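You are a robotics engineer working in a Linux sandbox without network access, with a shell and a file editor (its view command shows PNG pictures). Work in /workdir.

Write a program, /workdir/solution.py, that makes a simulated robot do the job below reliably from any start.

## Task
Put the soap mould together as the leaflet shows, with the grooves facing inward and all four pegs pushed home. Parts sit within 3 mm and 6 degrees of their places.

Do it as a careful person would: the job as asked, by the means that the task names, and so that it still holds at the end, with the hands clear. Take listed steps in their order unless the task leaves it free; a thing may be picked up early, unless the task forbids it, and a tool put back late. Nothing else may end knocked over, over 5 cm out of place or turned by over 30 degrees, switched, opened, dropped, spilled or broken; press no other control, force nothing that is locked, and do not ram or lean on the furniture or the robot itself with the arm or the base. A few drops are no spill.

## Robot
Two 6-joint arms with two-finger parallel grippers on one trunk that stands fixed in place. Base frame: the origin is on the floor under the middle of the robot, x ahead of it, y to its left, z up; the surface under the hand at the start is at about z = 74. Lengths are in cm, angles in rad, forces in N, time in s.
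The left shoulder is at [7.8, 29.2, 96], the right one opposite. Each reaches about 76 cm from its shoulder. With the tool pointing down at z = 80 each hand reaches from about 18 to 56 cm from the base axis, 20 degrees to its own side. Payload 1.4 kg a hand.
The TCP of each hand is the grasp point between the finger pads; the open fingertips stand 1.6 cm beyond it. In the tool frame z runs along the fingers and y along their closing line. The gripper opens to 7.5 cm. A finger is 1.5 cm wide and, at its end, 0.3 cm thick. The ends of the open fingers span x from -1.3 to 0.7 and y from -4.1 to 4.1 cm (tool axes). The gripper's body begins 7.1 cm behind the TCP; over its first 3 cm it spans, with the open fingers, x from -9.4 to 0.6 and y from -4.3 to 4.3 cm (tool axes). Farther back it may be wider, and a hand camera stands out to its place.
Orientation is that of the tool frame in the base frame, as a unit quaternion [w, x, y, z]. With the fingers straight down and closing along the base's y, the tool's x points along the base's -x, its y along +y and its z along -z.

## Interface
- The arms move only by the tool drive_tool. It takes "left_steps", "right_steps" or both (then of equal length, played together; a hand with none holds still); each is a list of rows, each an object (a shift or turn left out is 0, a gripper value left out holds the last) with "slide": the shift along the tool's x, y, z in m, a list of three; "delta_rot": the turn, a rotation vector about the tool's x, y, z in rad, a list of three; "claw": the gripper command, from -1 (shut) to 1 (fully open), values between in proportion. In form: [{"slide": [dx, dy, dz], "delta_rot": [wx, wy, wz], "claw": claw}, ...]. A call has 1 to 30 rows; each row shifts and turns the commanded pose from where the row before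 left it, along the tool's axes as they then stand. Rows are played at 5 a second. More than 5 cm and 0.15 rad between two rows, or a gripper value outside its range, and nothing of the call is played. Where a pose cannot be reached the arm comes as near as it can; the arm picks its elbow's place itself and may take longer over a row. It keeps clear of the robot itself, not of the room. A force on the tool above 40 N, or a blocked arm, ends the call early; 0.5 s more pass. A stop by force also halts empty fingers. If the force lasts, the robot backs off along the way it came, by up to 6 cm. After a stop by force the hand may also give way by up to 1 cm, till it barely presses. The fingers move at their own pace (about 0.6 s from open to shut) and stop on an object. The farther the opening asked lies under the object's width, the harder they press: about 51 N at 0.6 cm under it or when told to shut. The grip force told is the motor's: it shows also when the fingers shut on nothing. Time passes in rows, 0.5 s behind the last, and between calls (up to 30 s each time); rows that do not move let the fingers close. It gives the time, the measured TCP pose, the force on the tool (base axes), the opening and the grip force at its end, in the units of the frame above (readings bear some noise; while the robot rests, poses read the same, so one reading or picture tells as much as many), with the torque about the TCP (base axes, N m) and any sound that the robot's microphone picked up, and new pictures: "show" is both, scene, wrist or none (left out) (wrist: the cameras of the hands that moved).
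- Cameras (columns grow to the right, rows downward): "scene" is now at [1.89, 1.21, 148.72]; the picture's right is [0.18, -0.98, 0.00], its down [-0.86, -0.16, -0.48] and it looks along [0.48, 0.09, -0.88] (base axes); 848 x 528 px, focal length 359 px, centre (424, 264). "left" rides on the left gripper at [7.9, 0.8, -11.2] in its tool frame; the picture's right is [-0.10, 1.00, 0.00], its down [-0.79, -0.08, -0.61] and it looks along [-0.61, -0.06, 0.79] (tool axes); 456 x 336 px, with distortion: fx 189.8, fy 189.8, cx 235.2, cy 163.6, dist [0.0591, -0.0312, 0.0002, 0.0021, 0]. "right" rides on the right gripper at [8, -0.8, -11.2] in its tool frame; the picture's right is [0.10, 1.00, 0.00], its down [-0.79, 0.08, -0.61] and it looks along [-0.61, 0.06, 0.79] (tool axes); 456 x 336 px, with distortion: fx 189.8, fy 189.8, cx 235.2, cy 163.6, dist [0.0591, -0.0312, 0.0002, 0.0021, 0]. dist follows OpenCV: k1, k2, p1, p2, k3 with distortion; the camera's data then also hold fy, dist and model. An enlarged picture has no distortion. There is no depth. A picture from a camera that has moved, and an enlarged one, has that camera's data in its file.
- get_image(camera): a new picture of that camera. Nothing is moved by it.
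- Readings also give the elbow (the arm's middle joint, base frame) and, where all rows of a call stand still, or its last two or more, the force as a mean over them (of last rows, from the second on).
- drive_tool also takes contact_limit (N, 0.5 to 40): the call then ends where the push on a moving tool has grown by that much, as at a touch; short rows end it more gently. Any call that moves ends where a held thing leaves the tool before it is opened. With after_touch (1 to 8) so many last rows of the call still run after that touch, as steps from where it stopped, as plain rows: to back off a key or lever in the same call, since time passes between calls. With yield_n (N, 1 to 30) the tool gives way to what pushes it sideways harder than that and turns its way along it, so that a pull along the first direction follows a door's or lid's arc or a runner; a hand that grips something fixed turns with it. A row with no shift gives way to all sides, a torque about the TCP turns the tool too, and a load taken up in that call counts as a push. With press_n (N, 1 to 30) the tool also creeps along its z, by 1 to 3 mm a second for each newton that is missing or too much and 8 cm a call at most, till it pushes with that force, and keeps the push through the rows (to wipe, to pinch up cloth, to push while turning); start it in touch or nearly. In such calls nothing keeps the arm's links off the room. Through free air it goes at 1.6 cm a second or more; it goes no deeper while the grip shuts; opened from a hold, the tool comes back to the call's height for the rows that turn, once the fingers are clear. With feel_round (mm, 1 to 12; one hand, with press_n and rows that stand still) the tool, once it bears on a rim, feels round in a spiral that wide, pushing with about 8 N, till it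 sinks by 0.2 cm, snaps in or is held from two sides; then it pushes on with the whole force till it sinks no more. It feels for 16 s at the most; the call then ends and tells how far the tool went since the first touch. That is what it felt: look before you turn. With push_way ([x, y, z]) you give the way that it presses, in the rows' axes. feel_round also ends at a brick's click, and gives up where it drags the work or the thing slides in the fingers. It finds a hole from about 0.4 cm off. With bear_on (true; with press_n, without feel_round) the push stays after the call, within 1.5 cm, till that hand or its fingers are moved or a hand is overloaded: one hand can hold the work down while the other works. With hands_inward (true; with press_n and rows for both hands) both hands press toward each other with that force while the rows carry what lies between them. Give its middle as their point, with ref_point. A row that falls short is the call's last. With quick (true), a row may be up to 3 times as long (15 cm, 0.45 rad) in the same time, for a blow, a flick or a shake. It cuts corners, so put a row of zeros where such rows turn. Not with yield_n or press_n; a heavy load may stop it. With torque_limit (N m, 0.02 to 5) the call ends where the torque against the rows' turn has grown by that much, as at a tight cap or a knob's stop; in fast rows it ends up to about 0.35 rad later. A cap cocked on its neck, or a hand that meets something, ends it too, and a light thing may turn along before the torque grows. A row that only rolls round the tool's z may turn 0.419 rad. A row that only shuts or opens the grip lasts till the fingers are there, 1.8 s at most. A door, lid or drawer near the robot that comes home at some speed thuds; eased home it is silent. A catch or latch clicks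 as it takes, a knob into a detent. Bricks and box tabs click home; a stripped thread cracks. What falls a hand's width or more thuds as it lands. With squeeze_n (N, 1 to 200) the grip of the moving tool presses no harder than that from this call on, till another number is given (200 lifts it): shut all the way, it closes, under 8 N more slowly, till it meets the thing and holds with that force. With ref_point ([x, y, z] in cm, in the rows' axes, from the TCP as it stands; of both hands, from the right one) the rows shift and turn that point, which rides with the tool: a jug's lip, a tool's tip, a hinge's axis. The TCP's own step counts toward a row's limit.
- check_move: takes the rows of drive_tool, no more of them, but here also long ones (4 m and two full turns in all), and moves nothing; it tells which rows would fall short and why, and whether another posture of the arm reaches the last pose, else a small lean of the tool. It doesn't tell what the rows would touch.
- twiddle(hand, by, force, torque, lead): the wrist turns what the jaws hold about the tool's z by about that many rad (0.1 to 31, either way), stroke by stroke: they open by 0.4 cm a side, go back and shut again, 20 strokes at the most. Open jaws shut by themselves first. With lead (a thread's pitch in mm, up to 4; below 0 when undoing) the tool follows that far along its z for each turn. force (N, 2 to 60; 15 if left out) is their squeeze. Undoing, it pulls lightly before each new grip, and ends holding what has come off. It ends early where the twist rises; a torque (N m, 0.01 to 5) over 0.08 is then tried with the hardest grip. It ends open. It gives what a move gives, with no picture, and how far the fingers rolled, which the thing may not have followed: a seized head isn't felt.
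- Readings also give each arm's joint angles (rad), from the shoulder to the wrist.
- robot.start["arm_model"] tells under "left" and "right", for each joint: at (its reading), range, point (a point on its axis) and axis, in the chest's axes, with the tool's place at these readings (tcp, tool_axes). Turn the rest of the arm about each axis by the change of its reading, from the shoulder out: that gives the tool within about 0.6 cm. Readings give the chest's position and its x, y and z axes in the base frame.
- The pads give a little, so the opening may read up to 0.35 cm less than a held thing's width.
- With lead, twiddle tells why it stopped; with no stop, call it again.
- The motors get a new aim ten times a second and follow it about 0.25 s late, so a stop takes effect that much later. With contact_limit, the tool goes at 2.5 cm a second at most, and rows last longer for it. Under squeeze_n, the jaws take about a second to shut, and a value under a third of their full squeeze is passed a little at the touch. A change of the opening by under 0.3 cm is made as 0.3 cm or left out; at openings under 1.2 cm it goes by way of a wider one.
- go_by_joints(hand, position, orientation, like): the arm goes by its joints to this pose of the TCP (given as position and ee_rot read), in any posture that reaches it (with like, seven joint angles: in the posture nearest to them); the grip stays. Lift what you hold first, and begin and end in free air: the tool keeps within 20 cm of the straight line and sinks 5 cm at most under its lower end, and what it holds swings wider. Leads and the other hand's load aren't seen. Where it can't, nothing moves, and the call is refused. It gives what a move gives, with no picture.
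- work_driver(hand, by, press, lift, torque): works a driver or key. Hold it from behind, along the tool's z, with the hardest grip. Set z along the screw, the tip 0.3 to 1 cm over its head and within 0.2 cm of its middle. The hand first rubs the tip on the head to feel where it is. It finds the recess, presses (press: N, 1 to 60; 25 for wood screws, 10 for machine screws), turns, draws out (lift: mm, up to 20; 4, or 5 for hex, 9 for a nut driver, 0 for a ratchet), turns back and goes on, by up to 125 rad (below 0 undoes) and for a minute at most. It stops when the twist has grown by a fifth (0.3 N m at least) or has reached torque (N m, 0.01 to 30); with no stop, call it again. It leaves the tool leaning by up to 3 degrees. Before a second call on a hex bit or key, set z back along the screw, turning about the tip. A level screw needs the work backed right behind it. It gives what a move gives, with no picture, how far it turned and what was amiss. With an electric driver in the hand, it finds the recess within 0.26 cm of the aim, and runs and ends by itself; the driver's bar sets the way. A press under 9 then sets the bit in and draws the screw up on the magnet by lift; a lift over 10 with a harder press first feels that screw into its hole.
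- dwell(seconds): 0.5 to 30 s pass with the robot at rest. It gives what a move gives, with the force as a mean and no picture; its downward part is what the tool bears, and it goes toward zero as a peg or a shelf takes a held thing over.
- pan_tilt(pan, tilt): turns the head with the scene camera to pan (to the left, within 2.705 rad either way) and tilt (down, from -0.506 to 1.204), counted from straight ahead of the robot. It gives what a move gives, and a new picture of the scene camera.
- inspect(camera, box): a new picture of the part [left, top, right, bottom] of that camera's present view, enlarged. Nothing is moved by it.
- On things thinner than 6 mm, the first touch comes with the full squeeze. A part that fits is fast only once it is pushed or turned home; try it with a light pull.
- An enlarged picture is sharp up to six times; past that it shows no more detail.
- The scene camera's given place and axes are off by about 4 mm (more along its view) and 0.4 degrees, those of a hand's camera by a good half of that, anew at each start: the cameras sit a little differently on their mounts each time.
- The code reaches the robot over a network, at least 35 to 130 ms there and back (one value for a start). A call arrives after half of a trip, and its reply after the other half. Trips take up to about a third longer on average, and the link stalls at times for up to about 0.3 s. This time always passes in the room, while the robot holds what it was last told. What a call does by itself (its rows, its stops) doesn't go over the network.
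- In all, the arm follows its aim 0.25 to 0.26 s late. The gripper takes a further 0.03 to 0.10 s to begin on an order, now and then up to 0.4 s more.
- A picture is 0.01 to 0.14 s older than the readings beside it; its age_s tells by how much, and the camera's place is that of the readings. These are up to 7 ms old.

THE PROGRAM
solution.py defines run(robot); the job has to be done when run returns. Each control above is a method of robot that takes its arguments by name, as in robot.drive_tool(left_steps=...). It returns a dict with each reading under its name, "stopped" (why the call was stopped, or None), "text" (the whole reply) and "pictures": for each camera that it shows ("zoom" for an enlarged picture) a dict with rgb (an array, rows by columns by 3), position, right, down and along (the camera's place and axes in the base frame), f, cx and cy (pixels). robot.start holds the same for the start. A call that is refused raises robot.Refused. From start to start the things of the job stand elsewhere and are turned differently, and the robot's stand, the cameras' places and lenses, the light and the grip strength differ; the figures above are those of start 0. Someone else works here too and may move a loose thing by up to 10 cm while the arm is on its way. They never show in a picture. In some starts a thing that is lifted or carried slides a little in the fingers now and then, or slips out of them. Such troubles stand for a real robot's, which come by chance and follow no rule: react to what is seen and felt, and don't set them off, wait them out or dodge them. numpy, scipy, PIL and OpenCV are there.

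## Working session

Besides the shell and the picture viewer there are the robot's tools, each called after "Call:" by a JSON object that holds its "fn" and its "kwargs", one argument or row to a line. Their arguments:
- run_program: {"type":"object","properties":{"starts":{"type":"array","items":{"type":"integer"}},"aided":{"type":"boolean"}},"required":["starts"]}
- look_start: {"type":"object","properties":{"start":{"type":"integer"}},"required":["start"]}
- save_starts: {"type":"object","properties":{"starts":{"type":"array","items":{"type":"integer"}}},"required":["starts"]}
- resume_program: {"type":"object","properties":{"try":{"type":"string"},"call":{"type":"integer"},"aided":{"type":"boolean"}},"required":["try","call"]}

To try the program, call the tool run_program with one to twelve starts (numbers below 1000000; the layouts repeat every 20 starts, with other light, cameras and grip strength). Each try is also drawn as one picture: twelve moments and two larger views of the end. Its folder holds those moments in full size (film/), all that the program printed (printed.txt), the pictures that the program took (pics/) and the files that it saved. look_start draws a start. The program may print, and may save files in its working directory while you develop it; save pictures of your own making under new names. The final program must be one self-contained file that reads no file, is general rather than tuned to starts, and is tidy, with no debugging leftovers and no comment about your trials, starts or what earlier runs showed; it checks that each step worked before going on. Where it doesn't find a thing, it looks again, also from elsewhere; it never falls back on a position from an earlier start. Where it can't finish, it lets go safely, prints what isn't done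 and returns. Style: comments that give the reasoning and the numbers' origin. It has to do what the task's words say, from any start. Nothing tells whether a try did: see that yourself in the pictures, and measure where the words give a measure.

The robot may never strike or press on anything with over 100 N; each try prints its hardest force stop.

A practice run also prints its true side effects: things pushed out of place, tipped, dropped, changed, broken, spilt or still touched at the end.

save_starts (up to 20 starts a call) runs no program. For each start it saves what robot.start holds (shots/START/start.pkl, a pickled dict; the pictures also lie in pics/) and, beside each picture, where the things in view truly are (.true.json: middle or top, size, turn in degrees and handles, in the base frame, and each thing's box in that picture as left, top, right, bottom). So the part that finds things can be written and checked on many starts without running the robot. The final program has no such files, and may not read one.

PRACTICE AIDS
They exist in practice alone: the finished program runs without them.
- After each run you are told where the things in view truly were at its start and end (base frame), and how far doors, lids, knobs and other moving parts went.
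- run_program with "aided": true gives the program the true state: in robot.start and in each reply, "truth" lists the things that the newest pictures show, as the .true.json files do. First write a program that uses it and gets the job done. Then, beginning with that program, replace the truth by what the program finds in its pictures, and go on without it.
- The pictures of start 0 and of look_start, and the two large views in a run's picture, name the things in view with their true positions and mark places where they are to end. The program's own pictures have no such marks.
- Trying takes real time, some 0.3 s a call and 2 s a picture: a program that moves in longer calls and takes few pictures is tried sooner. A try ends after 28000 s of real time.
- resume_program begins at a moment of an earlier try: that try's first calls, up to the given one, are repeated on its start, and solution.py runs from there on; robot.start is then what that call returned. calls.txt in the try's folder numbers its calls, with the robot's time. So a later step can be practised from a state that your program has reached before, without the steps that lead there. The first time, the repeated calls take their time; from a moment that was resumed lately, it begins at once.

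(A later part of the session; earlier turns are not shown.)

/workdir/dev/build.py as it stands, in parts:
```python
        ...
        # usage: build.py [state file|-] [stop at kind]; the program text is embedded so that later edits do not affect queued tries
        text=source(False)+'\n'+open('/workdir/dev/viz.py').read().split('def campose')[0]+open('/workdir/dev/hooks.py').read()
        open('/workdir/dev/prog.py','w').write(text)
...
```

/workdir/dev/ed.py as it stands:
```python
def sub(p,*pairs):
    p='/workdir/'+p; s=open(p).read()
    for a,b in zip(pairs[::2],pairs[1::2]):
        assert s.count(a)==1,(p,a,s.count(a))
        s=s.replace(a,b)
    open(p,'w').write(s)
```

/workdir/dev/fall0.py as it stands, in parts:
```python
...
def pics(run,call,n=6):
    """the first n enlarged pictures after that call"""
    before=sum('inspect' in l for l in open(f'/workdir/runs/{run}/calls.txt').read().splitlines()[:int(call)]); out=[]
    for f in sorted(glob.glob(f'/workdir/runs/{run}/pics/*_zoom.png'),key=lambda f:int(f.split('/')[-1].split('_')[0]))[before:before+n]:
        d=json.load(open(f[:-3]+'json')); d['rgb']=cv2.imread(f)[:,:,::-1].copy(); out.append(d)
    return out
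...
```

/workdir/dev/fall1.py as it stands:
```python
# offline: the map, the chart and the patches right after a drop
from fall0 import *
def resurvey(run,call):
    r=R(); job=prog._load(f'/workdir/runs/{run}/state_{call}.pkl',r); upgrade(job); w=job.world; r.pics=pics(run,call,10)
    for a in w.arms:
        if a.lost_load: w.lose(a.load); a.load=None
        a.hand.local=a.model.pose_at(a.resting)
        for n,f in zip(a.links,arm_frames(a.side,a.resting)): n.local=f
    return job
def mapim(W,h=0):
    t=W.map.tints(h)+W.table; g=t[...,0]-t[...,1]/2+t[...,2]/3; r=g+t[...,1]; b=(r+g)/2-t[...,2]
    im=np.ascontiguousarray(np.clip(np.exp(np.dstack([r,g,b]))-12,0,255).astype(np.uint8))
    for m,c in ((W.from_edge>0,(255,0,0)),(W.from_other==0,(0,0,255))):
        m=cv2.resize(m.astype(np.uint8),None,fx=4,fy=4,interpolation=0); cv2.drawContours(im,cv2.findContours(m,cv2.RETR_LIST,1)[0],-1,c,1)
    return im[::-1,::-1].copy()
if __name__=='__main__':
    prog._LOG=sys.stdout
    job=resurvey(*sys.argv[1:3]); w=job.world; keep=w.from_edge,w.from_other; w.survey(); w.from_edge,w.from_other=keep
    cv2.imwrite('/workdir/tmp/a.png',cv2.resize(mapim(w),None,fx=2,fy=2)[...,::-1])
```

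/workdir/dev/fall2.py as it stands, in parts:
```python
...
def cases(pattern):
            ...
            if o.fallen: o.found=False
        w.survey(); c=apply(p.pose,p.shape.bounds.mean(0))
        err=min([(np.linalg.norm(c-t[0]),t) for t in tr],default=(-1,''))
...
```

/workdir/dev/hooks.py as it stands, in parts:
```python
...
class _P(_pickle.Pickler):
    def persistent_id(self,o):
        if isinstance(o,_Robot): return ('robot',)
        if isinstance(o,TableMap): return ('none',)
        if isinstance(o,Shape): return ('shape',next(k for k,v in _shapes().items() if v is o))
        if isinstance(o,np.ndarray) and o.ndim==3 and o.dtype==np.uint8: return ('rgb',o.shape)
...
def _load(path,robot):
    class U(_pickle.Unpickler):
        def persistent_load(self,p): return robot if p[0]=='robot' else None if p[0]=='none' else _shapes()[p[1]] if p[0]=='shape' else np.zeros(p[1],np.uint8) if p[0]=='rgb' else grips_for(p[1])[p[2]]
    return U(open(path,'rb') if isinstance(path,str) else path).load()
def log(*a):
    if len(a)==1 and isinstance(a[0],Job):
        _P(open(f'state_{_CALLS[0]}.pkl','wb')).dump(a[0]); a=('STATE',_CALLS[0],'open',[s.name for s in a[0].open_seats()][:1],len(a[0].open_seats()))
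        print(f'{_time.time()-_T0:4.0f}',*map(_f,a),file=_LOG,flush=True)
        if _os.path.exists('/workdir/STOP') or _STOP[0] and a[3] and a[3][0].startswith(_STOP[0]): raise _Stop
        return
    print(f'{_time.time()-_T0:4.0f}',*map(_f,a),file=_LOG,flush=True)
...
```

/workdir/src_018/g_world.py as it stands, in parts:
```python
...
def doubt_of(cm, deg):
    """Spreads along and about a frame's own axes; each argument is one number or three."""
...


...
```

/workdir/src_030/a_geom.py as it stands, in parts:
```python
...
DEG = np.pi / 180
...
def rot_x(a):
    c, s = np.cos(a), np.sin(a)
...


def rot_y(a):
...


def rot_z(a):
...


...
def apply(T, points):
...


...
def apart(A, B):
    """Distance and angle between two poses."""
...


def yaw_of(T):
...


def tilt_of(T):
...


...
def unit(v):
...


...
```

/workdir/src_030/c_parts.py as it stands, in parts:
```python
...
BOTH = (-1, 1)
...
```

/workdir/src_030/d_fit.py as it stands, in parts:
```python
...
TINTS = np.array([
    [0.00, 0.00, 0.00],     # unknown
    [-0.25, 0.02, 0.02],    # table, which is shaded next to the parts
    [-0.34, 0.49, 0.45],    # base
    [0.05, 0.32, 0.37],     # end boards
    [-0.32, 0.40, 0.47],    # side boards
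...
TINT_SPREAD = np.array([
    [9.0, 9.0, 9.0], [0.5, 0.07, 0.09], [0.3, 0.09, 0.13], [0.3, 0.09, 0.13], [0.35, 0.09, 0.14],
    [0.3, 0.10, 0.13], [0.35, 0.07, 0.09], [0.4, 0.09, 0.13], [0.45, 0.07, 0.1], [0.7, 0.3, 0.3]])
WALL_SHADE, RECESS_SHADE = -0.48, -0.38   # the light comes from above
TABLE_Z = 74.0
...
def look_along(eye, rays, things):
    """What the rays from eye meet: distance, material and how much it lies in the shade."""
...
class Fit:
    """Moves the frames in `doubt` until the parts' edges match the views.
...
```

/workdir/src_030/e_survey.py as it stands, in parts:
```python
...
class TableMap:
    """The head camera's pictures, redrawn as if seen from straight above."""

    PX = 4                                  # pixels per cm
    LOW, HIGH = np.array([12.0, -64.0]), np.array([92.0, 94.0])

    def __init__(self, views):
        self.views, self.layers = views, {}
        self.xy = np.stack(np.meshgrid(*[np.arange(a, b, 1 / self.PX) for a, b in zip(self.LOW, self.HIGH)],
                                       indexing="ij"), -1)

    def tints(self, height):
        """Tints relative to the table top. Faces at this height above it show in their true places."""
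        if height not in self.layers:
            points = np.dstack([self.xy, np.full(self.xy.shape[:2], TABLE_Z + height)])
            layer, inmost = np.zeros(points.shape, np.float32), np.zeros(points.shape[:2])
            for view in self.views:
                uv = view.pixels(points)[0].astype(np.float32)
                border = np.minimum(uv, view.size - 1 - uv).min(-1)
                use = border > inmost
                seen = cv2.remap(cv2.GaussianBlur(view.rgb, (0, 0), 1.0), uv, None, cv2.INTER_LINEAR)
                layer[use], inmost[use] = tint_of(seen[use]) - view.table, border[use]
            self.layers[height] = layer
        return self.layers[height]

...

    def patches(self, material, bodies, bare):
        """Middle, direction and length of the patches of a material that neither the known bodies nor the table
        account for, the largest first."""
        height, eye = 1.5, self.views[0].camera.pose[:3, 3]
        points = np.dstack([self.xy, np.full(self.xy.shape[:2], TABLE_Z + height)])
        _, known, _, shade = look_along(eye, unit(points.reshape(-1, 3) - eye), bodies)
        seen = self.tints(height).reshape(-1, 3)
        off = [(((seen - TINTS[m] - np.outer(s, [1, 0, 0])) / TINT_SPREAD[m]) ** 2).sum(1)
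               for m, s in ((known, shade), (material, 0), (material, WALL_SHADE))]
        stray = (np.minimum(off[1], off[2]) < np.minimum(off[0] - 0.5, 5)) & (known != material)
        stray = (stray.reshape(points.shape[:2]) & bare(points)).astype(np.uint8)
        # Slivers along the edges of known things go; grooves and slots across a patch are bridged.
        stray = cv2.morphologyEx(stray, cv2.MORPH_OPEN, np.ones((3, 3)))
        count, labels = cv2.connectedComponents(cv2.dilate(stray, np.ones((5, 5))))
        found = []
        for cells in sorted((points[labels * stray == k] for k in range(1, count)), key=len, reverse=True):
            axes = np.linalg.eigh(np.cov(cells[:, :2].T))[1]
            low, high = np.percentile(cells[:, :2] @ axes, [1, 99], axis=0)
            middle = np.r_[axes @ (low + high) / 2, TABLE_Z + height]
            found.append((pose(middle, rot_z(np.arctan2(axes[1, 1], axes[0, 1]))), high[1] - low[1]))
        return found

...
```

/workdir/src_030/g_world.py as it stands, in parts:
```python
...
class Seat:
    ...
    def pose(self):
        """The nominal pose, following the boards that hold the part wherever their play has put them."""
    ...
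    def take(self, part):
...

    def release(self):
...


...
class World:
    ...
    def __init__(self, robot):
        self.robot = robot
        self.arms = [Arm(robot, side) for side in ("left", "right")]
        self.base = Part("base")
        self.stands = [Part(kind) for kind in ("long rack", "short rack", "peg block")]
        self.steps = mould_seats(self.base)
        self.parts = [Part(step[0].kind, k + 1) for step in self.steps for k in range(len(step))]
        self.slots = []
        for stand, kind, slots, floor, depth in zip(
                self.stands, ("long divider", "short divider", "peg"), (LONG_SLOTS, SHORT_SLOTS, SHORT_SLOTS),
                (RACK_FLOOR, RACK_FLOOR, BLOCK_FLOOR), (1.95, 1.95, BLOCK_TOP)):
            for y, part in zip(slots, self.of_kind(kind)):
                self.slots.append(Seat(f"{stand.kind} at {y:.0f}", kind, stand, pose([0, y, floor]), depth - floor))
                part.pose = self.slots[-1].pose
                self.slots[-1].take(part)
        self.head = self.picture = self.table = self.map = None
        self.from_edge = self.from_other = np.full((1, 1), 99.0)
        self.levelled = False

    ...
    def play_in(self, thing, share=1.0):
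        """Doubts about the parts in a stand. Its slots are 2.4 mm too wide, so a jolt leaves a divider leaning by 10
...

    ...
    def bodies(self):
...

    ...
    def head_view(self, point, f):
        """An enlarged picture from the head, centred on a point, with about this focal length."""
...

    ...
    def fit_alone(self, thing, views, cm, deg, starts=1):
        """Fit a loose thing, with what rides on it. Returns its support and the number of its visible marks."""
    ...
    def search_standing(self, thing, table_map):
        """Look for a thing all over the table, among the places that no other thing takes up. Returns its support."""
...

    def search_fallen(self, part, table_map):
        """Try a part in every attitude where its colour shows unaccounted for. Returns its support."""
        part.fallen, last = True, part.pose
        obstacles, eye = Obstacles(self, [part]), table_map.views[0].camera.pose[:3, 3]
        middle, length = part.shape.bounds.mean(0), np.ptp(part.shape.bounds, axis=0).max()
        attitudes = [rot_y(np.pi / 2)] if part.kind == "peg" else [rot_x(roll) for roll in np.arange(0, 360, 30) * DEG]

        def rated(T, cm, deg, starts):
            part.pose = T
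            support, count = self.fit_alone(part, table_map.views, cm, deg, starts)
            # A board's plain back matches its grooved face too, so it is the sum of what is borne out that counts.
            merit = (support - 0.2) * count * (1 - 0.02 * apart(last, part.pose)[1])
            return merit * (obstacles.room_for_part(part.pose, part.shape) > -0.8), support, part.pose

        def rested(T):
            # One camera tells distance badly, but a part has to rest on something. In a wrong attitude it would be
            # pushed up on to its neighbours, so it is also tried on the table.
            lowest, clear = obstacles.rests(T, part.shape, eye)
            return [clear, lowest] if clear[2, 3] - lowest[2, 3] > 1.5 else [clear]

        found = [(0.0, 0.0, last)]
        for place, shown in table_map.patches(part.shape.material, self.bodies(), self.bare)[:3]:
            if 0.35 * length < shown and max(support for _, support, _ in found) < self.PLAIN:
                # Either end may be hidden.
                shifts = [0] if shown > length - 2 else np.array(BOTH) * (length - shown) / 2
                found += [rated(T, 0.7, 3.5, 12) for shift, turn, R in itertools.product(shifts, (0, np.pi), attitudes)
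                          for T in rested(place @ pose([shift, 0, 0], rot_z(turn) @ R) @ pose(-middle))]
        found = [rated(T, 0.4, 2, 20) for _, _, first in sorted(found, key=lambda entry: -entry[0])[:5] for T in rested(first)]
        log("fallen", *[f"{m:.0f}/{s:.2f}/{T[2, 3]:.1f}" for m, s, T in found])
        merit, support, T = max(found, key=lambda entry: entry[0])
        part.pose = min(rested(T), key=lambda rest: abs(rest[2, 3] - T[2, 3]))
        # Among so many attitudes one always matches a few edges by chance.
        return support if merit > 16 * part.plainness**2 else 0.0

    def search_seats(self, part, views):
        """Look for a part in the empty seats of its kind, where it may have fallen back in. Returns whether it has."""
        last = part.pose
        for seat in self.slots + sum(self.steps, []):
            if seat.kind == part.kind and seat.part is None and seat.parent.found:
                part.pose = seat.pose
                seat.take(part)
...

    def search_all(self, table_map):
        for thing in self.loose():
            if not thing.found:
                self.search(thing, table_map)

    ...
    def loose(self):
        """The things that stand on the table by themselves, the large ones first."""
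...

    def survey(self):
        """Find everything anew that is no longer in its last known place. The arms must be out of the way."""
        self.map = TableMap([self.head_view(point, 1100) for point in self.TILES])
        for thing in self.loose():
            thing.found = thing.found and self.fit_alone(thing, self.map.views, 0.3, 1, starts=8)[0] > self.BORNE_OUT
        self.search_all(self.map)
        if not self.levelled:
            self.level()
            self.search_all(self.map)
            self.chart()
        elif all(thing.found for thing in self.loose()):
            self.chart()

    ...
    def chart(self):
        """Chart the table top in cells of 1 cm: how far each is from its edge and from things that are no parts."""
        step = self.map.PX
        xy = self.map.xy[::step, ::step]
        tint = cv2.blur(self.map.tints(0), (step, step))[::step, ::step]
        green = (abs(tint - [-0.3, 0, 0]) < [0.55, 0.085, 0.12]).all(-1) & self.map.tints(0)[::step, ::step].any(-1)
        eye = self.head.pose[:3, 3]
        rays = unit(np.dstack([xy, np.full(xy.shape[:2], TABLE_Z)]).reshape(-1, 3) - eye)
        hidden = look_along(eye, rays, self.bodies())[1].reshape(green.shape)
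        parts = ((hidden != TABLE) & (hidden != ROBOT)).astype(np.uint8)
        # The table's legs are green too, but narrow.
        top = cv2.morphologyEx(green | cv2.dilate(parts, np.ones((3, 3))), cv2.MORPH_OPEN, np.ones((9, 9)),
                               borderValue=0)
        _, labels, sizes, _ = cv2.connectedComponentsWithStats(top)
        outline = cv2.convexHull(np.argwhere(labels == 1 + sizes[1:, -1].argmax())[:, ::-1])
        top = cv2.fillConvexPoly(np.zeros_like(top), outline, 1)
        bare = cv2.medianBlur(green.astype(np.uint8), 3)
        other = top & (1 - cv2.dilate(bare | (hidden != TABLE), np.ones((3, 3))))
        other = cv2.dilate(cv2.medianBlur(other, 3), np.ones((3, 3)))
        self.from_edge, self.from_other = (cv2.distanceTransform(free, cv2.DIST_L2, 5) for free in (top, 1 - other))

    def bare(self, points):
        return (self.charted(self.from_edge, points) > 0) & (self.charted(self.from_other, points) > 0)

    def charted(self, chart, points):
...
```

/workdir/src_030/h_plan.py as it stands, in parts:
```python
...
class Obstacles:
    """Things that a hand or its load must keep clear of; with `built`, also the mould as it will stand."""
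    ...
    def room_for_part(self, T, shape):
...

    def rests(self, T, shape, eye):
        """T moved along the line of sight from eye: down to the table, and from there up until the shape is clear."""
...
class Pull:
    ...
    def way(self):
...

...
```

View /workdir/tmp/a.png

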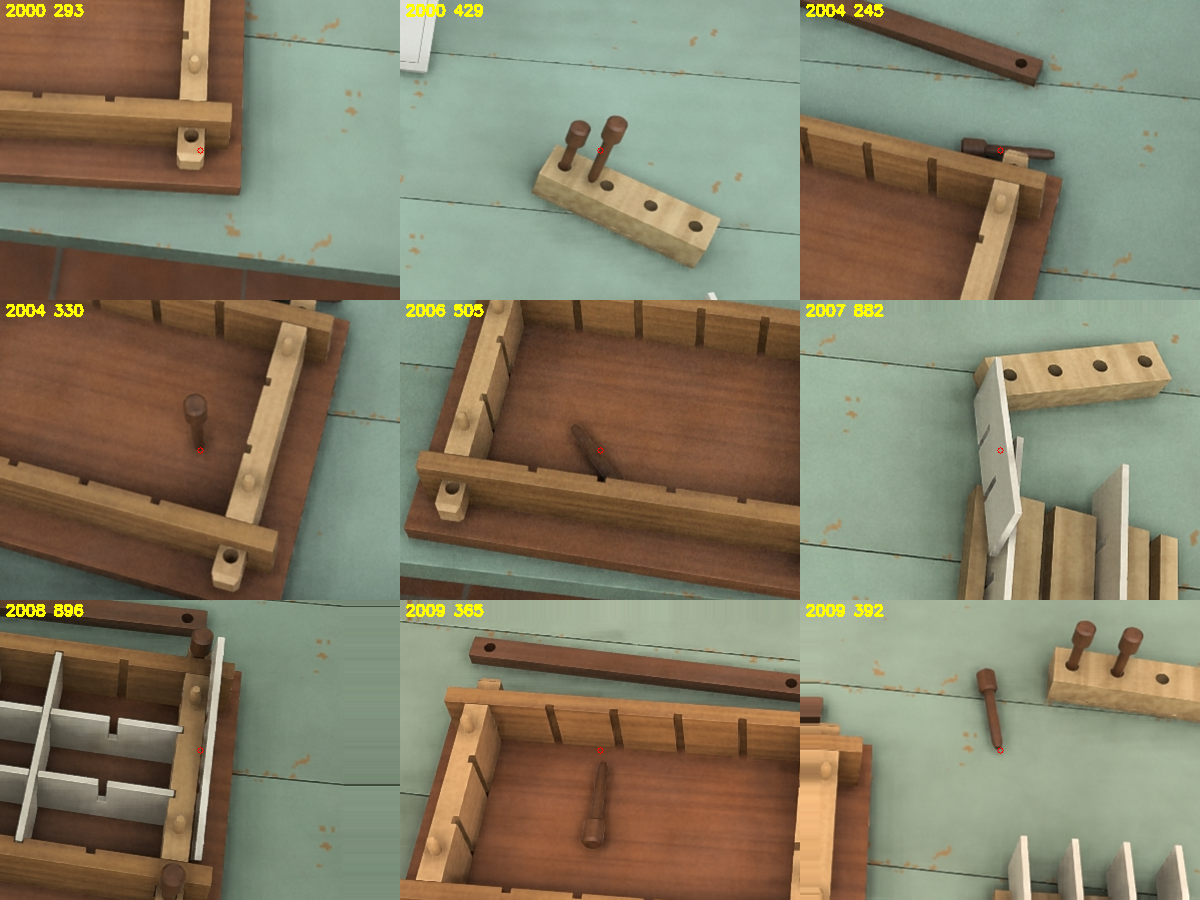

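```bash
cd /workdir/dev; cat ed.py; cat > q.py <<'E'
from ed import sub
sub('/workdir/src/e_survey.py',
'''    LOW, HIGH = np.array([12.0, -64.0]), np.array([92.0, 94.0])

    def __init__(self, views):
        self.views, self.layers = views, {}
''','''    LOW, HIGH = np.array([12.0, -64.0]), np.array([92.0, 94.0])
    LYING = 1.5                             # about the height of a part that lies on the table

    def __init__(self, views, earlier=None):
        self.views, self.earlier, self.layers = views, earlier, {}
''',
'''    def tints(self, height):''','''    def points(self, height):
        return np.dstack([self.xy, np.full(self.xy.shape[:2], TABLE_Z + height)])

    def tints(self, height):''',
'''            points = np.dstack([self.xy, np.full(self.xy.shape[:2], TABLE_Z + height)])
            layer,''','''            points = self.points(height)
            layer,''',
'''    def patches(self, material, bodies, bare):
        """Middle, direction and length of the patches of a material that neither the known bodies nor the table
        account for, the largest first."""
        height, eye = 1.5, self.views[0].camera.pose[:3, 3]
        points = np.dstack([self.xy, np.full(self.xy.shape[:2], TABLE_Z + height)])
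        _, known, _, shade = look_along(eye, unit(points.reshape(-1, 3) - eye), bodies)
        seen = self.tints(height).reshape(-1, 3)
        off = [(((seen - TINTS[m] - np.outer(s, [1, 0, 0])) / TINT_SPREAD[m]) ** 2).sum(1)
               for m, s in ((known, shade), (material, 0), (material, WALL_SHADE))]
        stray = (np.minimum(off[1], off[2]) < np.minimum(off[0] - 0.5, 5)) & (known != material)
        stray = (stray.reshape(points.shape[:2]) & bare(points)).astype(np.uint8)
        # Slivers along the edges of known things go; grooves and slots across a patch are bridged.
        stray = cv2.morphologyEx(stray, cv2.MORPH_OPEN, np.ones((3, 3)))
        count, labels = cv2.connectedComponents(cv2.dilate(stray, np.ones((5, 5))))
''','''    def record(self, bodies):
        """The tints seen, and the distance, material and shade of what the known bodies would show there."""
        points, eye = self.points(self.LYING), self.views[0].camera.pose[:3, 3]
        reach, material, _, shade = look_along(eye, unit(points.reshape(-1, 3) - eye), bodies)
        return self.tints(self.LYING), *(a.reshape(points.shape[:2]) for a in (reach, material, shade))

    def patches(self, material, bodies, allowed):
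        """Middle, direction and length of the patches of a material that neither the known bodies nor the table
        account for, the largest first."""
        points = self.points(self.LYING)
        seen, reach, known, shade = self.record(bodies)
        off = [(((seen - TINTS[m] - np.multiply.outer(s, [1, 0, 0])) / TINT_SPREAD[m]) ** 2).sum(-1)
               for m, s in ((known, shade), (material, 0), (material, WALL_SHADE))]
        unlike = np.minimum(off[1], off[2])
        stray = (unlike < np.minimum(off[0] - 0.5, 5)) & (known != material)
        if self.earlier is not None:
            # Where nothing known has come or gone since an earlier record, a change tells more than a colour.
            seen_then, reach_then, _, _ = self.earlier
            nearest = np.clip(seen, cv2.erode(seen_then, None), cv2.dilate(seen_then, None))
            changed = np.linalg.norm((seen - nearest) * [1, 3, 2], axis=-1) > 0.15
            stray = np.where(np.isclose(reach, reach_then, atol=0.5), changed & (unlike < 8), stray)
        # Slivers along the edges of known things go; grooves and slots across a patch are bridged.
        stray = cv2.morphologyEx((stray & allowed(points)).astype(np.uint8), cv2.MORPH_OPEN, np.ones((3, 3)))
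        bridged = cv2.dilate(stray, np.ones((5, 5))) | cv2.dilate(stray, np.ones((11, 11))) & (known == material)
        count, labels = cv2.connectedComponents(bridged)
        log("stray", stray, labels)
''',
'''        for cells in sorted((points[labels * stray == k] for k in range(1, count)), key=len, reverse=True):
''','''        for cells in sorted((points[labels * stray == k] for k in np.unique(labels * stray)[1:]), key=len, reverse=True):
''',
'''        count, labels = cv2.connectedComponents(bridged)''','''        labels = cv2.connectedComponents(bridged)[1]''',
'''(low + high) / 2, TABLE_Z + height]''','''(low + high) / 2, TABLE_Z + self.LYING]''')
sub('/workdir/src/g_world.py',
'''        self.head = self.picture = self.table = self.map = None''','''        self.head = self.picture = self.table = self.map = self.record = None''',
'''        self.map = TableMap([self.head_view(point, 1100) for point in self.TILES])''','''        self.map = TableMap([self.head_view(point, 1100) for point in self.TILES], self.record)''',
'''        self.from_edge, self.from_other = (cv2.distanceTransform(free, cv2.DIST_L2, 5) for free in (top, 1 - other))
''','''        self.from_edge, self.from_other = (cv2.distanceTransform(free, cv2.DIST_L2, 5) for free in (top, 1 - other))
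        self.record = self.map.record(self.bodies())
''',
'''    def bare(self, points):
        return (self.charted(self.from_edge, points) > 0) & (self.charted(self.from_other, points) > 0)
''','''    def bare(self, points, margin=0.0):
        return np.minimum(self.charted(self.from_edge, points), self.charted(self.from_other, points)) > margin
''')
sub('/workdir/dev/hooks.py','''def log(*a):
''','''_STRAY=[None]
def log(*a):
    if isinstance(a[0],str) and a[0]=='stray': _STRAY[0]=a[1:]; return
''','''        if isinstance(o,TableMap): return ('none',)
''','''        if isinstance(o,TableMap) or isinstance(o,tuple) and len(o)==4 and isinstance(o[0],np.ndarray) and o[0].ndim==3: return ('none',)
''')
sub('/workdir/dev/fall1.py','''def resurvey(run,call):
    r=R();''','''def earlier(run,call):
    """the record of the last complete survey before that call"""
    C=open(f'/workdir/runs/{run}/calls.txt').read().splitlines(); S=sorted(int(f.split('_')[-1][:-4]) for f in glob.glob(f'/workdir/runs/{run}/state_*.pkl'))
    key=lambda l:l[l.find('inspect'):][:60] if 'inspect' in l else None
    first=next(i for i,l in enumerate(C) if key(l)); tile=[key(l) for l in C[first:first+2]]
    for i in range(int(call)-1,-1,-1):
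        if [key(l) for l in C[i:i+2]]==tile:
            r=R(); w=prog._load(f'/workdir/runs/{run}/state_{min(s for s in S if s>i)}.pkl',r).world
            if all(t.found and not t.fallen for t in w.loose()):
                r.pics=pics(run,i); return TableMap([w.head_view(p,1100) for p in w.TILES]).record(w.bodies())
def resurvey(run,call):
    r=R();''','''r.pics=pics(run,call,10)
''','''r.pics=pics(run,call,10); w.record=earlier(run,call)
''')
E
python q.py; sed -n 1,12p ../runs/029_start2005/calls.txt | cut -c1-150
cat > q.py <<'E'
from fall2 import *
prog._LOG=io.StringIO()
ims=[]
for run,call,name,tr in cases('029*'):
    w=resurvey(run,call).world; p=next(p for p in w.parts if p.name==name)
    for o in w.parts:
        if o.fallen: o.found=False
    w.map=TableMap([w.head_view(p,1100) for p in w.TILES],w.record)
    for t in w.loose():
        if t.found: w.fit_alone(t,w.map.views,.3,1,starts=8)
    P=w.map.patches(p.shape.material,w.bodies(),w.bare); im=mapim(w,1.5)[::-1,::-1].copy(); s,l=prog._STRAY[0]
    im[s>0]=np.array([(255,0,255),(255,255,0),(0,255,255),(255,0,0)])[l[s>0]%4]; im=cv2.resize(im[::-1,::-1][40:300,30:-40],None,fx=.7,fy=.7,interpolation=cv2.INTER_AREA)
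    cv2.putText(im,f'{run[-4:]} {call} {name} {w.record is not None}',(5,15),0,.5,(255,255,0),2); ims.append(im)
while len(ims)%4: ims.append(ims[0]*0)
cv2.imwrite('/workdir/tmp/a.png',np.vstack([np.hstack(ims[i:i+4]) for i in range(0,len(ims),4)])[...,::-1])
E
python q.py
```

```text
def sub(p,*pairs):
    p='/workdir/'+p; s=open(p).read()
    for a,b in zip(pairs[::2],pairs[1::2]):
        assert s.count(a)==1,(p,a,s.count(a))
        s=s.replace(a,b)
    open(p,'w').write(s)
1 4.4 s drive_tool
2 9.7 s drive_tool
3 10.9 s pan_tilt
4 11.0 s inspect
5 11.2 s inspect
6 11.3 s inspect
7 11.5 s inspect
8 11.7 s inspect
9 11.8 s inspect
10 37.4 s drive_tool
11 37.6 s inspect
12 37.7 s inspectTraceback (most recent call last):
  File "/workdir/dev/q.py", line 2, in <module>
    sub('/workdir/src/e_survey.py',
    ~~~^^^^^^^^^^^^^^^^^^^^^^^^^^^^
    '''    LOW, HIGH = np.array([12.0, -64.0]), np.array([92.0, 94.0])
    ^^^^^^^^^^^^^^^^^^^^^^^^^^^^^^^^^^^^^^^^^^^^^^^^^^^^^^^^^^^^^^^^^^
    ...<60 lines>...
    '''        count, labels = cv2.connectedComponents(bridged)''','''        labels = cv2.connectedComponents(bridged)[1]''',
    ^^^^^^^^^^^^^^^^^^^^^^^^^^^^^^^^^^^^^^^^^^^^^^^^^^^^^^^^^^^^^^^^^^^^^^^^^^^^^^^^^^^^^^^^^^^^^^^^^^^^^^^^^^^^^^^^^^^^^^^^^^
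    '''(low + high) / 2, TABLE_Z + height]''','''(low + high) / 2, TABLE_Z + self.LYING]''')
    ^^^^^^^^^^^^^^^^^^^^^^^^^^^^^^^^^^^^^^^^^^^^^^^^^^^^^^^^^^^^^^^^^^^^^^^^^^^^^^^^^^^^^^^^
  File "/workdir/dev/ed.py", line 2, in sub
    p='/workdir/'+p; s=open(p).read()
                       ~~~~^^^
FileNotFoundError: [Errno 2] No such file or directory: '/workdir//workdir/src/e_survey.py'
Traceback (most recent call last):
  File "/workdir/dev/q.py", line 8, in <module>
    w.map=TableMap([w.head_view(p,1100) for p in w.TILES],w.record)
                                                          ^^^^^^^^
AttributeError: 'World' object has no attribute 'record'
```

View /workdir/tmp/a.png

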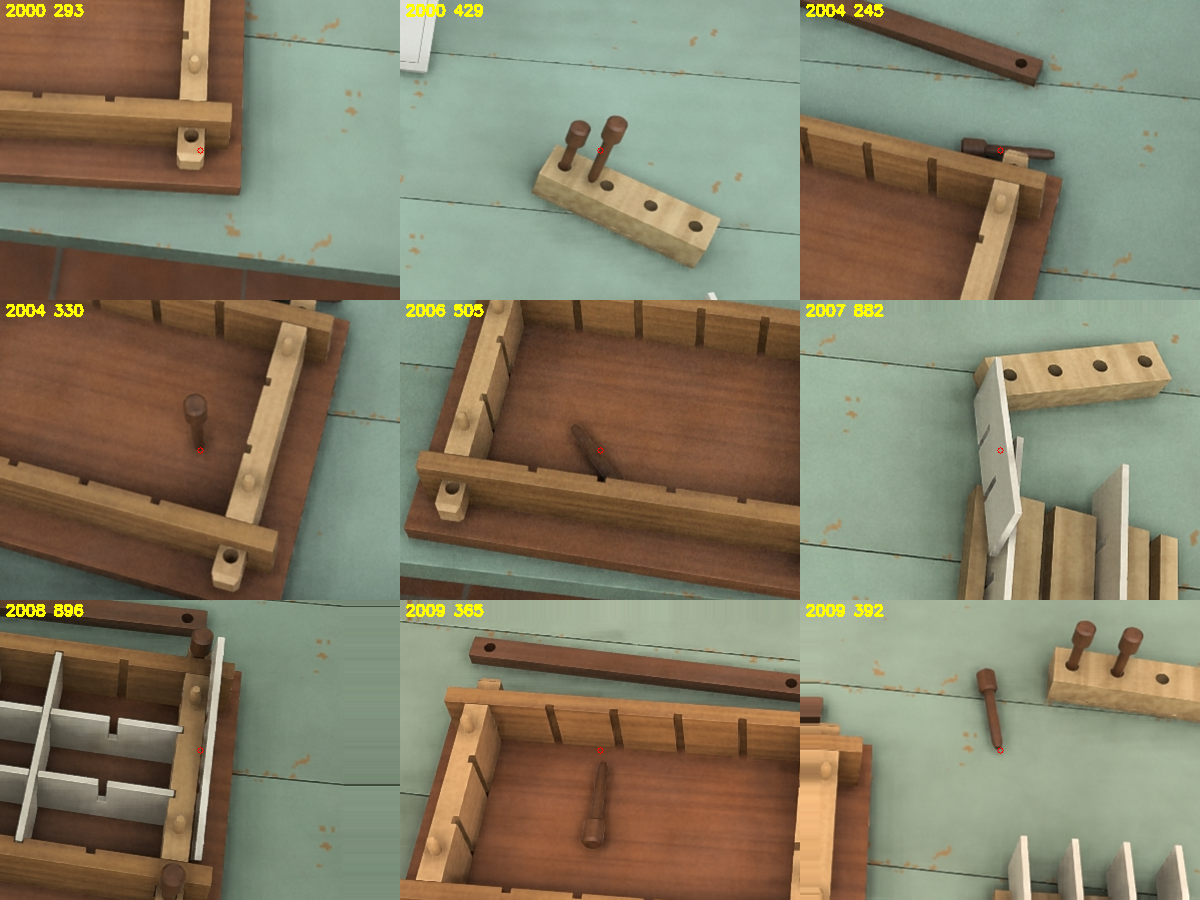

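```bash
cd /workdir/dev; cat > e.py <<'E'
from ed import sub
sub('src/e_survey.py',
'''    LOW, HIGH = np.array([12.0, -64.0]), np.array([92.0, 94.0])

    def __init__(self, views):
        self.views, self.layers = views, {}
''','''    LOW, HIGH = np.array([12.0, -64.0]), np.array([92.0, 94.0])
    LYING = 1.5                             # about the height of a part that lies on the table

    def __init__(self, views, earlier=None):
        self.views, self.earlier, self.layers = views, earlier, {}
''',
'''    def tints(self, height):''','''    def points(self, height):
        return np.dstack([self.xy, np.full(self.xy.shape[:2], TABLE_Z + height)])

    def tints(self, height):''',
'''            points = np.dstack([self.xy, np.full(self.xy.shape[:2], TABLE_Z + height)])
            layer,''','''            points = self.points(height)
            layer,''',
'''    def patches(self, material, bodies, bare):
        """Middle, direction and length of the patches of a material that neither the known bodies nor the table
        account for, the largest first."""
        height, eye = 1.5, self.views[0].camera.pose[:3, 3]
        points = np.dstack([self.xy, np.full(self.xy.shape[:2], TABLE_Z + height)])
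        _, known, _, shade = look_along(eye, unit(points.reshape(-1, 3) - eye), bodies)
        seen = self.tints(height).reshape(-1, 3)
        off = [(((seen - TINTS[m] - np.outer(s, [1, 0, 0])) / TINT_SPREAD[m]) ** 2).sum(1)
               for m, s in ((known, shade), (material, 0), (material, WALL_SHADE))]
        stray = (np.minimum(off[1], off[2]) < np.minimum(off[0] - 0.5, 5)) & (known != material)
        stray = (stray.reshape(points.shape[:2]) & bare(points)).astype(np.uint8)
        # Slivers along the edges of known things go; grooves and slots across a patch are bridged.
        stray = cv2.morphologyEx(stray, cv2.MORPH_OPEN, np.ones((3, 3)))
        count, labels = cv2.connectedComponents(cv2.dilate(stray, np.ones((5, 5))))
''','''    def record(self, bodies):
        """The tints seen, and the distance, material and shade of what the known bodies would show there."""
        points, eye = self.points(self.LYING), self.views[0].camera.pose[:3, 3]
        reach, material, _, shade = look_along(eye, unit(points.reshape(-1, 3) - eye), bodies)
        return self.tints(self.LYING), *(a.reshape(points.shape[:2]) for a in (reach, material, shade))

    def patches(self, material, bodies, allowed):
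        """Middle, direction and length of the patches of a material that neither the known bodies nor the table
        account for, the largest first."""
        points = self.points(self.LYING)
        seen, reach, known, shade = self.record(bodies)
        off = [(((seen - TINTS[m] - np.multiply.outer(s, [1, 0, 0])) / TINT_SPREAD[m]) ** 2).sum(-1)
               for m, s in ((known, shade), (material, 0), (material, WALL_SHADE))]
        unlike = np.minimum(off[1], off[2])
        stray = (unlike < np.minimum(off[0] - 0.5, 5)) & (known != material)
        if self.earlier is not None:
            # Where nothing known has come or gone since an earlier record, a change tells more than a colour.
            seen_then, reach_then, _, _ = self.earlier
            nearest = np.clip(seen, cv2.erode(seen_then, None), cv2.dilate(seen_then, None))
            changed = np.linalg.norm((seen - nearest) * [1, 3, 2], axis=-1) > 0.15
            stray = np.where(np.isclose(reach, reach_then, atol=0.5), changed & (unlike < 8), stray)
        # Slivers along the edges of known things go; grooves and slots across a patch are bridged.
        stray = cv2.morphologyEx((stray & allowed(points)).astype(np.uint8), cv2.MORPH_OPEN, np.ones((3, 3)))
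        bridged = cv2.dilate(stray, np.ones((5, 5))) | cv2.dilate(stray, np.ones((11, 11))) & (known == material)
        labels = cv2.connectedComponents(bridged)[1] * stray
        log("stray", stray, labels)
''',
'''        for cells in sorted((points[labels * stray == k] for k in range(1, count)), key=len, reverse=True):
''','''        for cells in sorted((points[labels == k] for k in np.unique(labels)[1:]), key=len, reverse=True):
''',
'''(low + high) / 2, TABLE_Z + height]''','''(low + high) / 2, TABLE_Z + self.LYING]''')
sub('src/g_world.py',
'''        self.head = self.picture = self.table = self.map = None''','''        self.head = self.picture = self.table = self.map = self.record = None''',
'''        self.map = TableMap([self.head_view(point, 1100) for point in self.TILES])''','''        self.map = TableMap([self.head_view(point, 1100) for point in self.TILES], self.record)''',
'''        self.from_edge, self.from_other = (cv2.distanceTransform(free, cv2.DIST_L2, 5) for free in (top, 1 - other))
''','''        self.from_edge, self.from_other = (cv2.distanceTransform(free, cv2.DIST_L2, 5) for free in (top, 1 - other))
        self.record = self.map.record(self.bodies())
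''',
'''    def bare(self, points):
        return (self.charted(self.from_edge, points) > 0) & (self.charted(self.from_other, points) > 0)
''','''    def bare(self, points, margin=0.0):
        return np.minimum(self.charted(self.from_edge, points), self.charted(self.from_other, points)) > margin
''')
sub('dev/hooks.py','''def log(*a):
''','''_STRAY=[None]
def log(*a):
    if isinstance(a[0],str) and a[0]=='stray': _STRAY[0]=a[1:]; return
''','''        if isinstance(o,TableMap): return ('none',)
''','''        if isinstance(o,TableMap) or isinstance(o,tuple) and len(o)==4 and isinstance(o[0],np.ndarray) and o[0].ndim==3: return ('none',)
''')
sub('dev/fall1.py','''def resurvey(run,call):
    r=R();''','''def earlier(run,call):
    """the record of the last complete survey before that call"""
    C=['inspect' in l for l in open(f'/workdir/runs/{run}/calls.txt').read().splitlines()]; S=sorted(int(f.split('_')[-1][:-4]) for f in glob.glob(f'/workdir/runs/{run}/state_*.pkl'))
    for i in range(int(call)-1,0,-1):
        if C[i-1:i+6]==[False]+[True]*6 and np.allclose(pics(run,i,1)[0]['along'],pics(run,0,1)[0]['along'],atol=.003):
            r=R(); w=prog._load(f'/workdir/runs/{run}/state_{min(s for s in S if s>i)}.pkl',r).world
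            if all(t.found and not t.fallen for t in w.loose()):
                r.pics=pics(run,i); return TableMap([w.head_view(p,1100) for p in w.TILES]).record(w.bodies())
def resurvey(run,call):
    r=R();''','''r.pics=pics(run,call,10)
''','''r.pics=pics(run,call,10); w.record=earlier(run,call)
''')
E
python e.py && python q.py && echo ok
```

```text
ok
```

View /workdir/tmp/a.png

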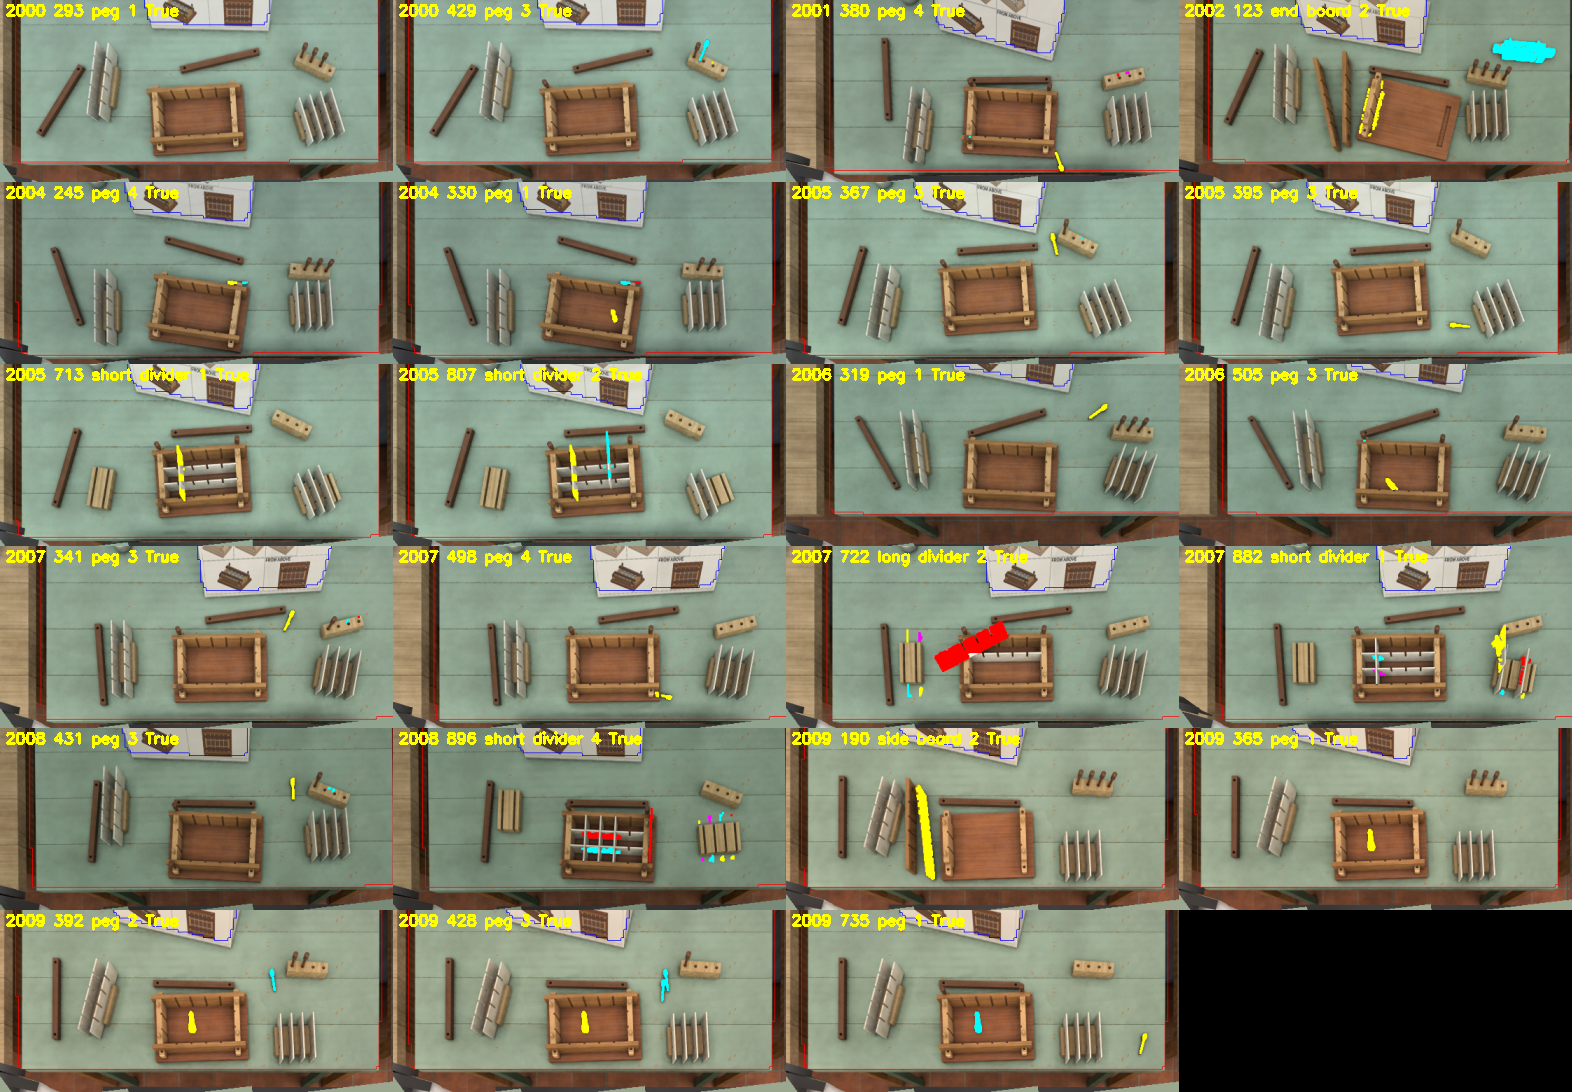

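```bash
cd /workdir/dev; cat > e.py <<'E'
from ed import sub
sub('src/e_survey.py','''changed & (unlike < 8), stray)''','''changed & (unlike < np.minimum(off[0] + 2, 8)), stray)''')
s=open('/workdir/src/g_world.py').read()
a=s.index('    def search_fallen('); b=s.index('    def search_all(')
s=s[:a]+'''    def search_fallen(self, part, table_map):
        """Try a part in every attitude where its colour shows unaccounted for. Returns its support."""
        part.fallen, last = True, part.pose
        obstacles, eye = Obstacles(self, [part]), table_map.views[0].camera.pose[:3, 3]
        middle, length = part.shape.bounds.mean(0), np.ptp(part.shape.bounds, axis=0).max()
        rolls = [rot_y(np.pi / 2)] if part.kind == "peg" else [rot_x(roll) for roll in np.arange(0, 360, 30) * DEG]

        def rated(T, cm, deg, starts):
            part.pose = T
            support, count = self.fit_alone(part, table_map.views, cm, deg, starts)
            # A board's plain back matches its grooved face too, so it is the sum of what is borne out that counts.
            merit = (support - 0.2) * count * (1 - 0.02 * apart(last, part.pose)[1])
            return merit * (obstacles.room_for_part(part.pose, part.shape) > -0.8), support, part.pose

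        def rested(T):
            # One camera tells distance badly, but a part has to rest on something. In a wrong attitude it would be
            # pushed up on to its neighbours, so it is also tried on the table and half way.
            lowest, clear = obstacles.rests(T, part.shape, eye)
            return np.linspace(clear, lowest, min(1 + int((clear - lowest)[2, 3] / 1.5), 3))

        def guesses(place, shown, slope):
            # Either end may be hidden.
            shifts = [0] if shown > length - 2 else np.array(BOTH) * (length - shown) / 2
            for shift, turn, R in itertools.product(shifts, (0, np.pi), rolls):
                yield place @ pose([shift, 0, 0], rot_y(slope * DEG) @ rot_z(turn) @ R) @ pose(-middle)
            if part.kind == "peg":
                yield place @ pose(-middle)

        # The chart may fall 2 cm short of the rim of a thing that is no part.
        patches = table_map.patches(part.shape.material, self.bodies(), functools.partial(self.bare, margin=2))
        found = []
        for slope, (place, shown) in itertools.product((0, -20, 20), patches[:3]):
            if shown > 0.35 * length and not any(merit and support > 0.55 for merit, support, _ in found):
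                rough = [rated(T, 0.7, 3.5, 12) for guess in guesses(place, shown, slope) for T in rested(guess)]
                found += [rated(T, 0.4, 2, 20) for _, _, first in sorted(rough, key=lambda entry: -entry[0])[:4]
                          for T in rested(first)]
        log("fallen", *[f"{m:.0f}/{s:.2f}/{T[2, 3]:.1f}" for m, s, T in sorted(found, key=lambda e: -e[0])[:6]])
        merit, support, T = max(found, key=lambda entry: entry[0], default=(0.0, 0.0, last))
        part.pose = min(rested(T), key=lambda rest: abs(rest[2, 3] - T[2, 3]))
        # Among so many attitudes one always matches a few edges by chance.
        return support if merit > 16 * part.plainness else 0.0

    def search_seats(self, part, views, least):
        """Look for a part in the empty seats of its kind, where it may have fallen back in. Returns whether it shows
        in one with at least that support."""
        last = part.pose
        for seat in self.slots + sum(self.steps, []):
            if seat.kind == part.kind and seat.part is None and seat.parent.found:
                part.pose = seat.pose
                seat.take(part)
                doubt = self.play_in(seat.parent).get(part, doubt_of(0.1, 1))
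                support, count = Fit(views, [part], self.bodies(), {part: doubt}, starts=20).support()
                log("in seat?", seat.name, support, count)
                if support > least * part.plainness**0.5 and count > 10:
                    return True
                seat.release()
        part.pose = last
        return False

    def search(self, thing, table_map):
        last = thing.pose
        support = self.search_standing(thing, table_map)
        if support < self.PLAIN and thing in self.parts and self.record is not None:
            standing, thing.pose = thing.pose, last
            fallen = self.search_fallen(thing, table_map)
            if fallen < support + 0.05:
                thing.pose, thing.fallen = standing, False
            support = max(support, fallen)
            if self.search_seats(thing, table_map.views, max(self.BORNE_OUT, 0.8 * support)):
                support, thing.fallen = 1.0, False
        thing.found = support > self.BORNE_OUT
        if not thing.found:
            thing.pose = last
        log("search", thing.name, support, thing.fallen, thing.pose[:3, 3], yaw_of(thing.pose) / DEG, tilt_of(thing.pose) / DEG)

'''+s[b:]
open('/workdir/src/g_world.py','w').write(s)
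sub('dev/fall2.py',"""        w.survey(); c=""","""        lost=[o for o in w.loose() if o.kind==p.kind and not o.found]; w.survey()
        if tr: p=min(lost,key=lambda o:np.linalg.norm(apply(o.pose,o.shape.bounds.mean(0))-tr[0][0])); name=p.name
        c=""")
E
python e.py; cat > fall2.sh <<'E'
cd /workdir/dev; (OMP_NUM_THREADS=1 python fall2.py "$1" peg batten side $2 > ../tmp/f1.txt 2>&1 & OMP_NUM_THREADS=1 python fall2.py "$1" divider end $2 > ../tmp/f2.txt 2>&1; wait); cat ../tmp/f1.txt ../tmp/f2.txt
E
bash fall2.sh '029*'
```

```text
2000 293 peg 1 NOT   0.00  [30.8  1.5 88.8] tilt 0 err -1.0  1s
2000 429 peg 1 found 0.89  [ 61.8 -23.8  77.7] tilt 1 err 3.5 ([60.0, -22.7, 80.5], -114.0, 0) 3s
2001 380 peg 4 found 0.65  [ 24.5 -11.3  74.7] tilt 88 err 0.5  3s
2004 245 peg 4 found 0.99  [46.3  1.5 74.8] tilt 90 err 0.7  3s
2004 330 peg 1 found 1.00  [46.3  1.5 74.8] tilt 90 err 0.7  5s
2005 367 peg 3 found 0.97  [60.1 -9.7 74.7] tilt 86 err 0.4  2s
2005 395 peg 3 found 1.10  [ 30.8 -14.2  74.8] tilt 89 err 0.5  2s
2006 319 peg 1 found 1.06  [ 65.4 -25.3  74.7] tilt 88 err -1.0  2s
2006 505 peg 3 NOT   0.00  [40.7 12.5 88.7] tilt 1 err 12.7 ([38.6, 9.9, 76.5], -46.0, 86) 2s
2007 341 peg 3 found 1.09  [ 55.5 -16.9  74.7] tilt 86 err 0.6  2s
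2007 498 peg 4 found 0.74  [28.3 -9.5 76.1] tilt 91 err 0.6  3s
2008 431 peg 3 found 1.06  [ 60.5 -18.5  74.7] tilt 86 err 0.4  2s
2009 190 side board 2 found 0.53  [43.5 35.8 76.5] tilt 0 err 0.5  3s
2009 365 peg 1 found 0.32  [41.6 17.8 76.5] tilt 87 err -1.0  3s
2009 392 peg 2 found 0.31  [41.6 17.8 76.5] tilt 88 err -1.0  4s
2009 428 peg 3 found 0.33  [41.6 17.8 76.5] tilt 87 err -1.0  6s
2009 735 peg 1 found 0.96  [ 34.2 -41.5  74.7] tilt 87 err 0.6  4s
2002 123 end board 2 found 0.51  [ 64.7 -37.   74.9] tilt 90 err 0.8  7s
2005 713 short divider 1 found 0.53  [40.9 20.8 78.4] tilt 179 err 5.6 ([38.5, 19.8, 83.3], -86.0, 0) 13s
2005 807 short divider 1 found 0.53  [41.  20.8 78.3] tilt 180 err 5.7 ([38.5, 19.7, 83.3], -86.0, 0) 14s
2007 722 long divider 2 found 0.62  [41.8 18.3 82.4] tilt 52 err 0.8  8s
2007 882 short divider 1 found 0.54  [ 42.6 -27.5  79. ] tilt 9 err 1.8 ([43.9, -28.3, 78.1], -96.0, 13) 9s
2008 896 short divider 4 found 0.44  [40.2 10.3 83.1] tilt 151 err 15.0 ([39.8, -4.5, 80.9], -92.0, 22) 8s
```

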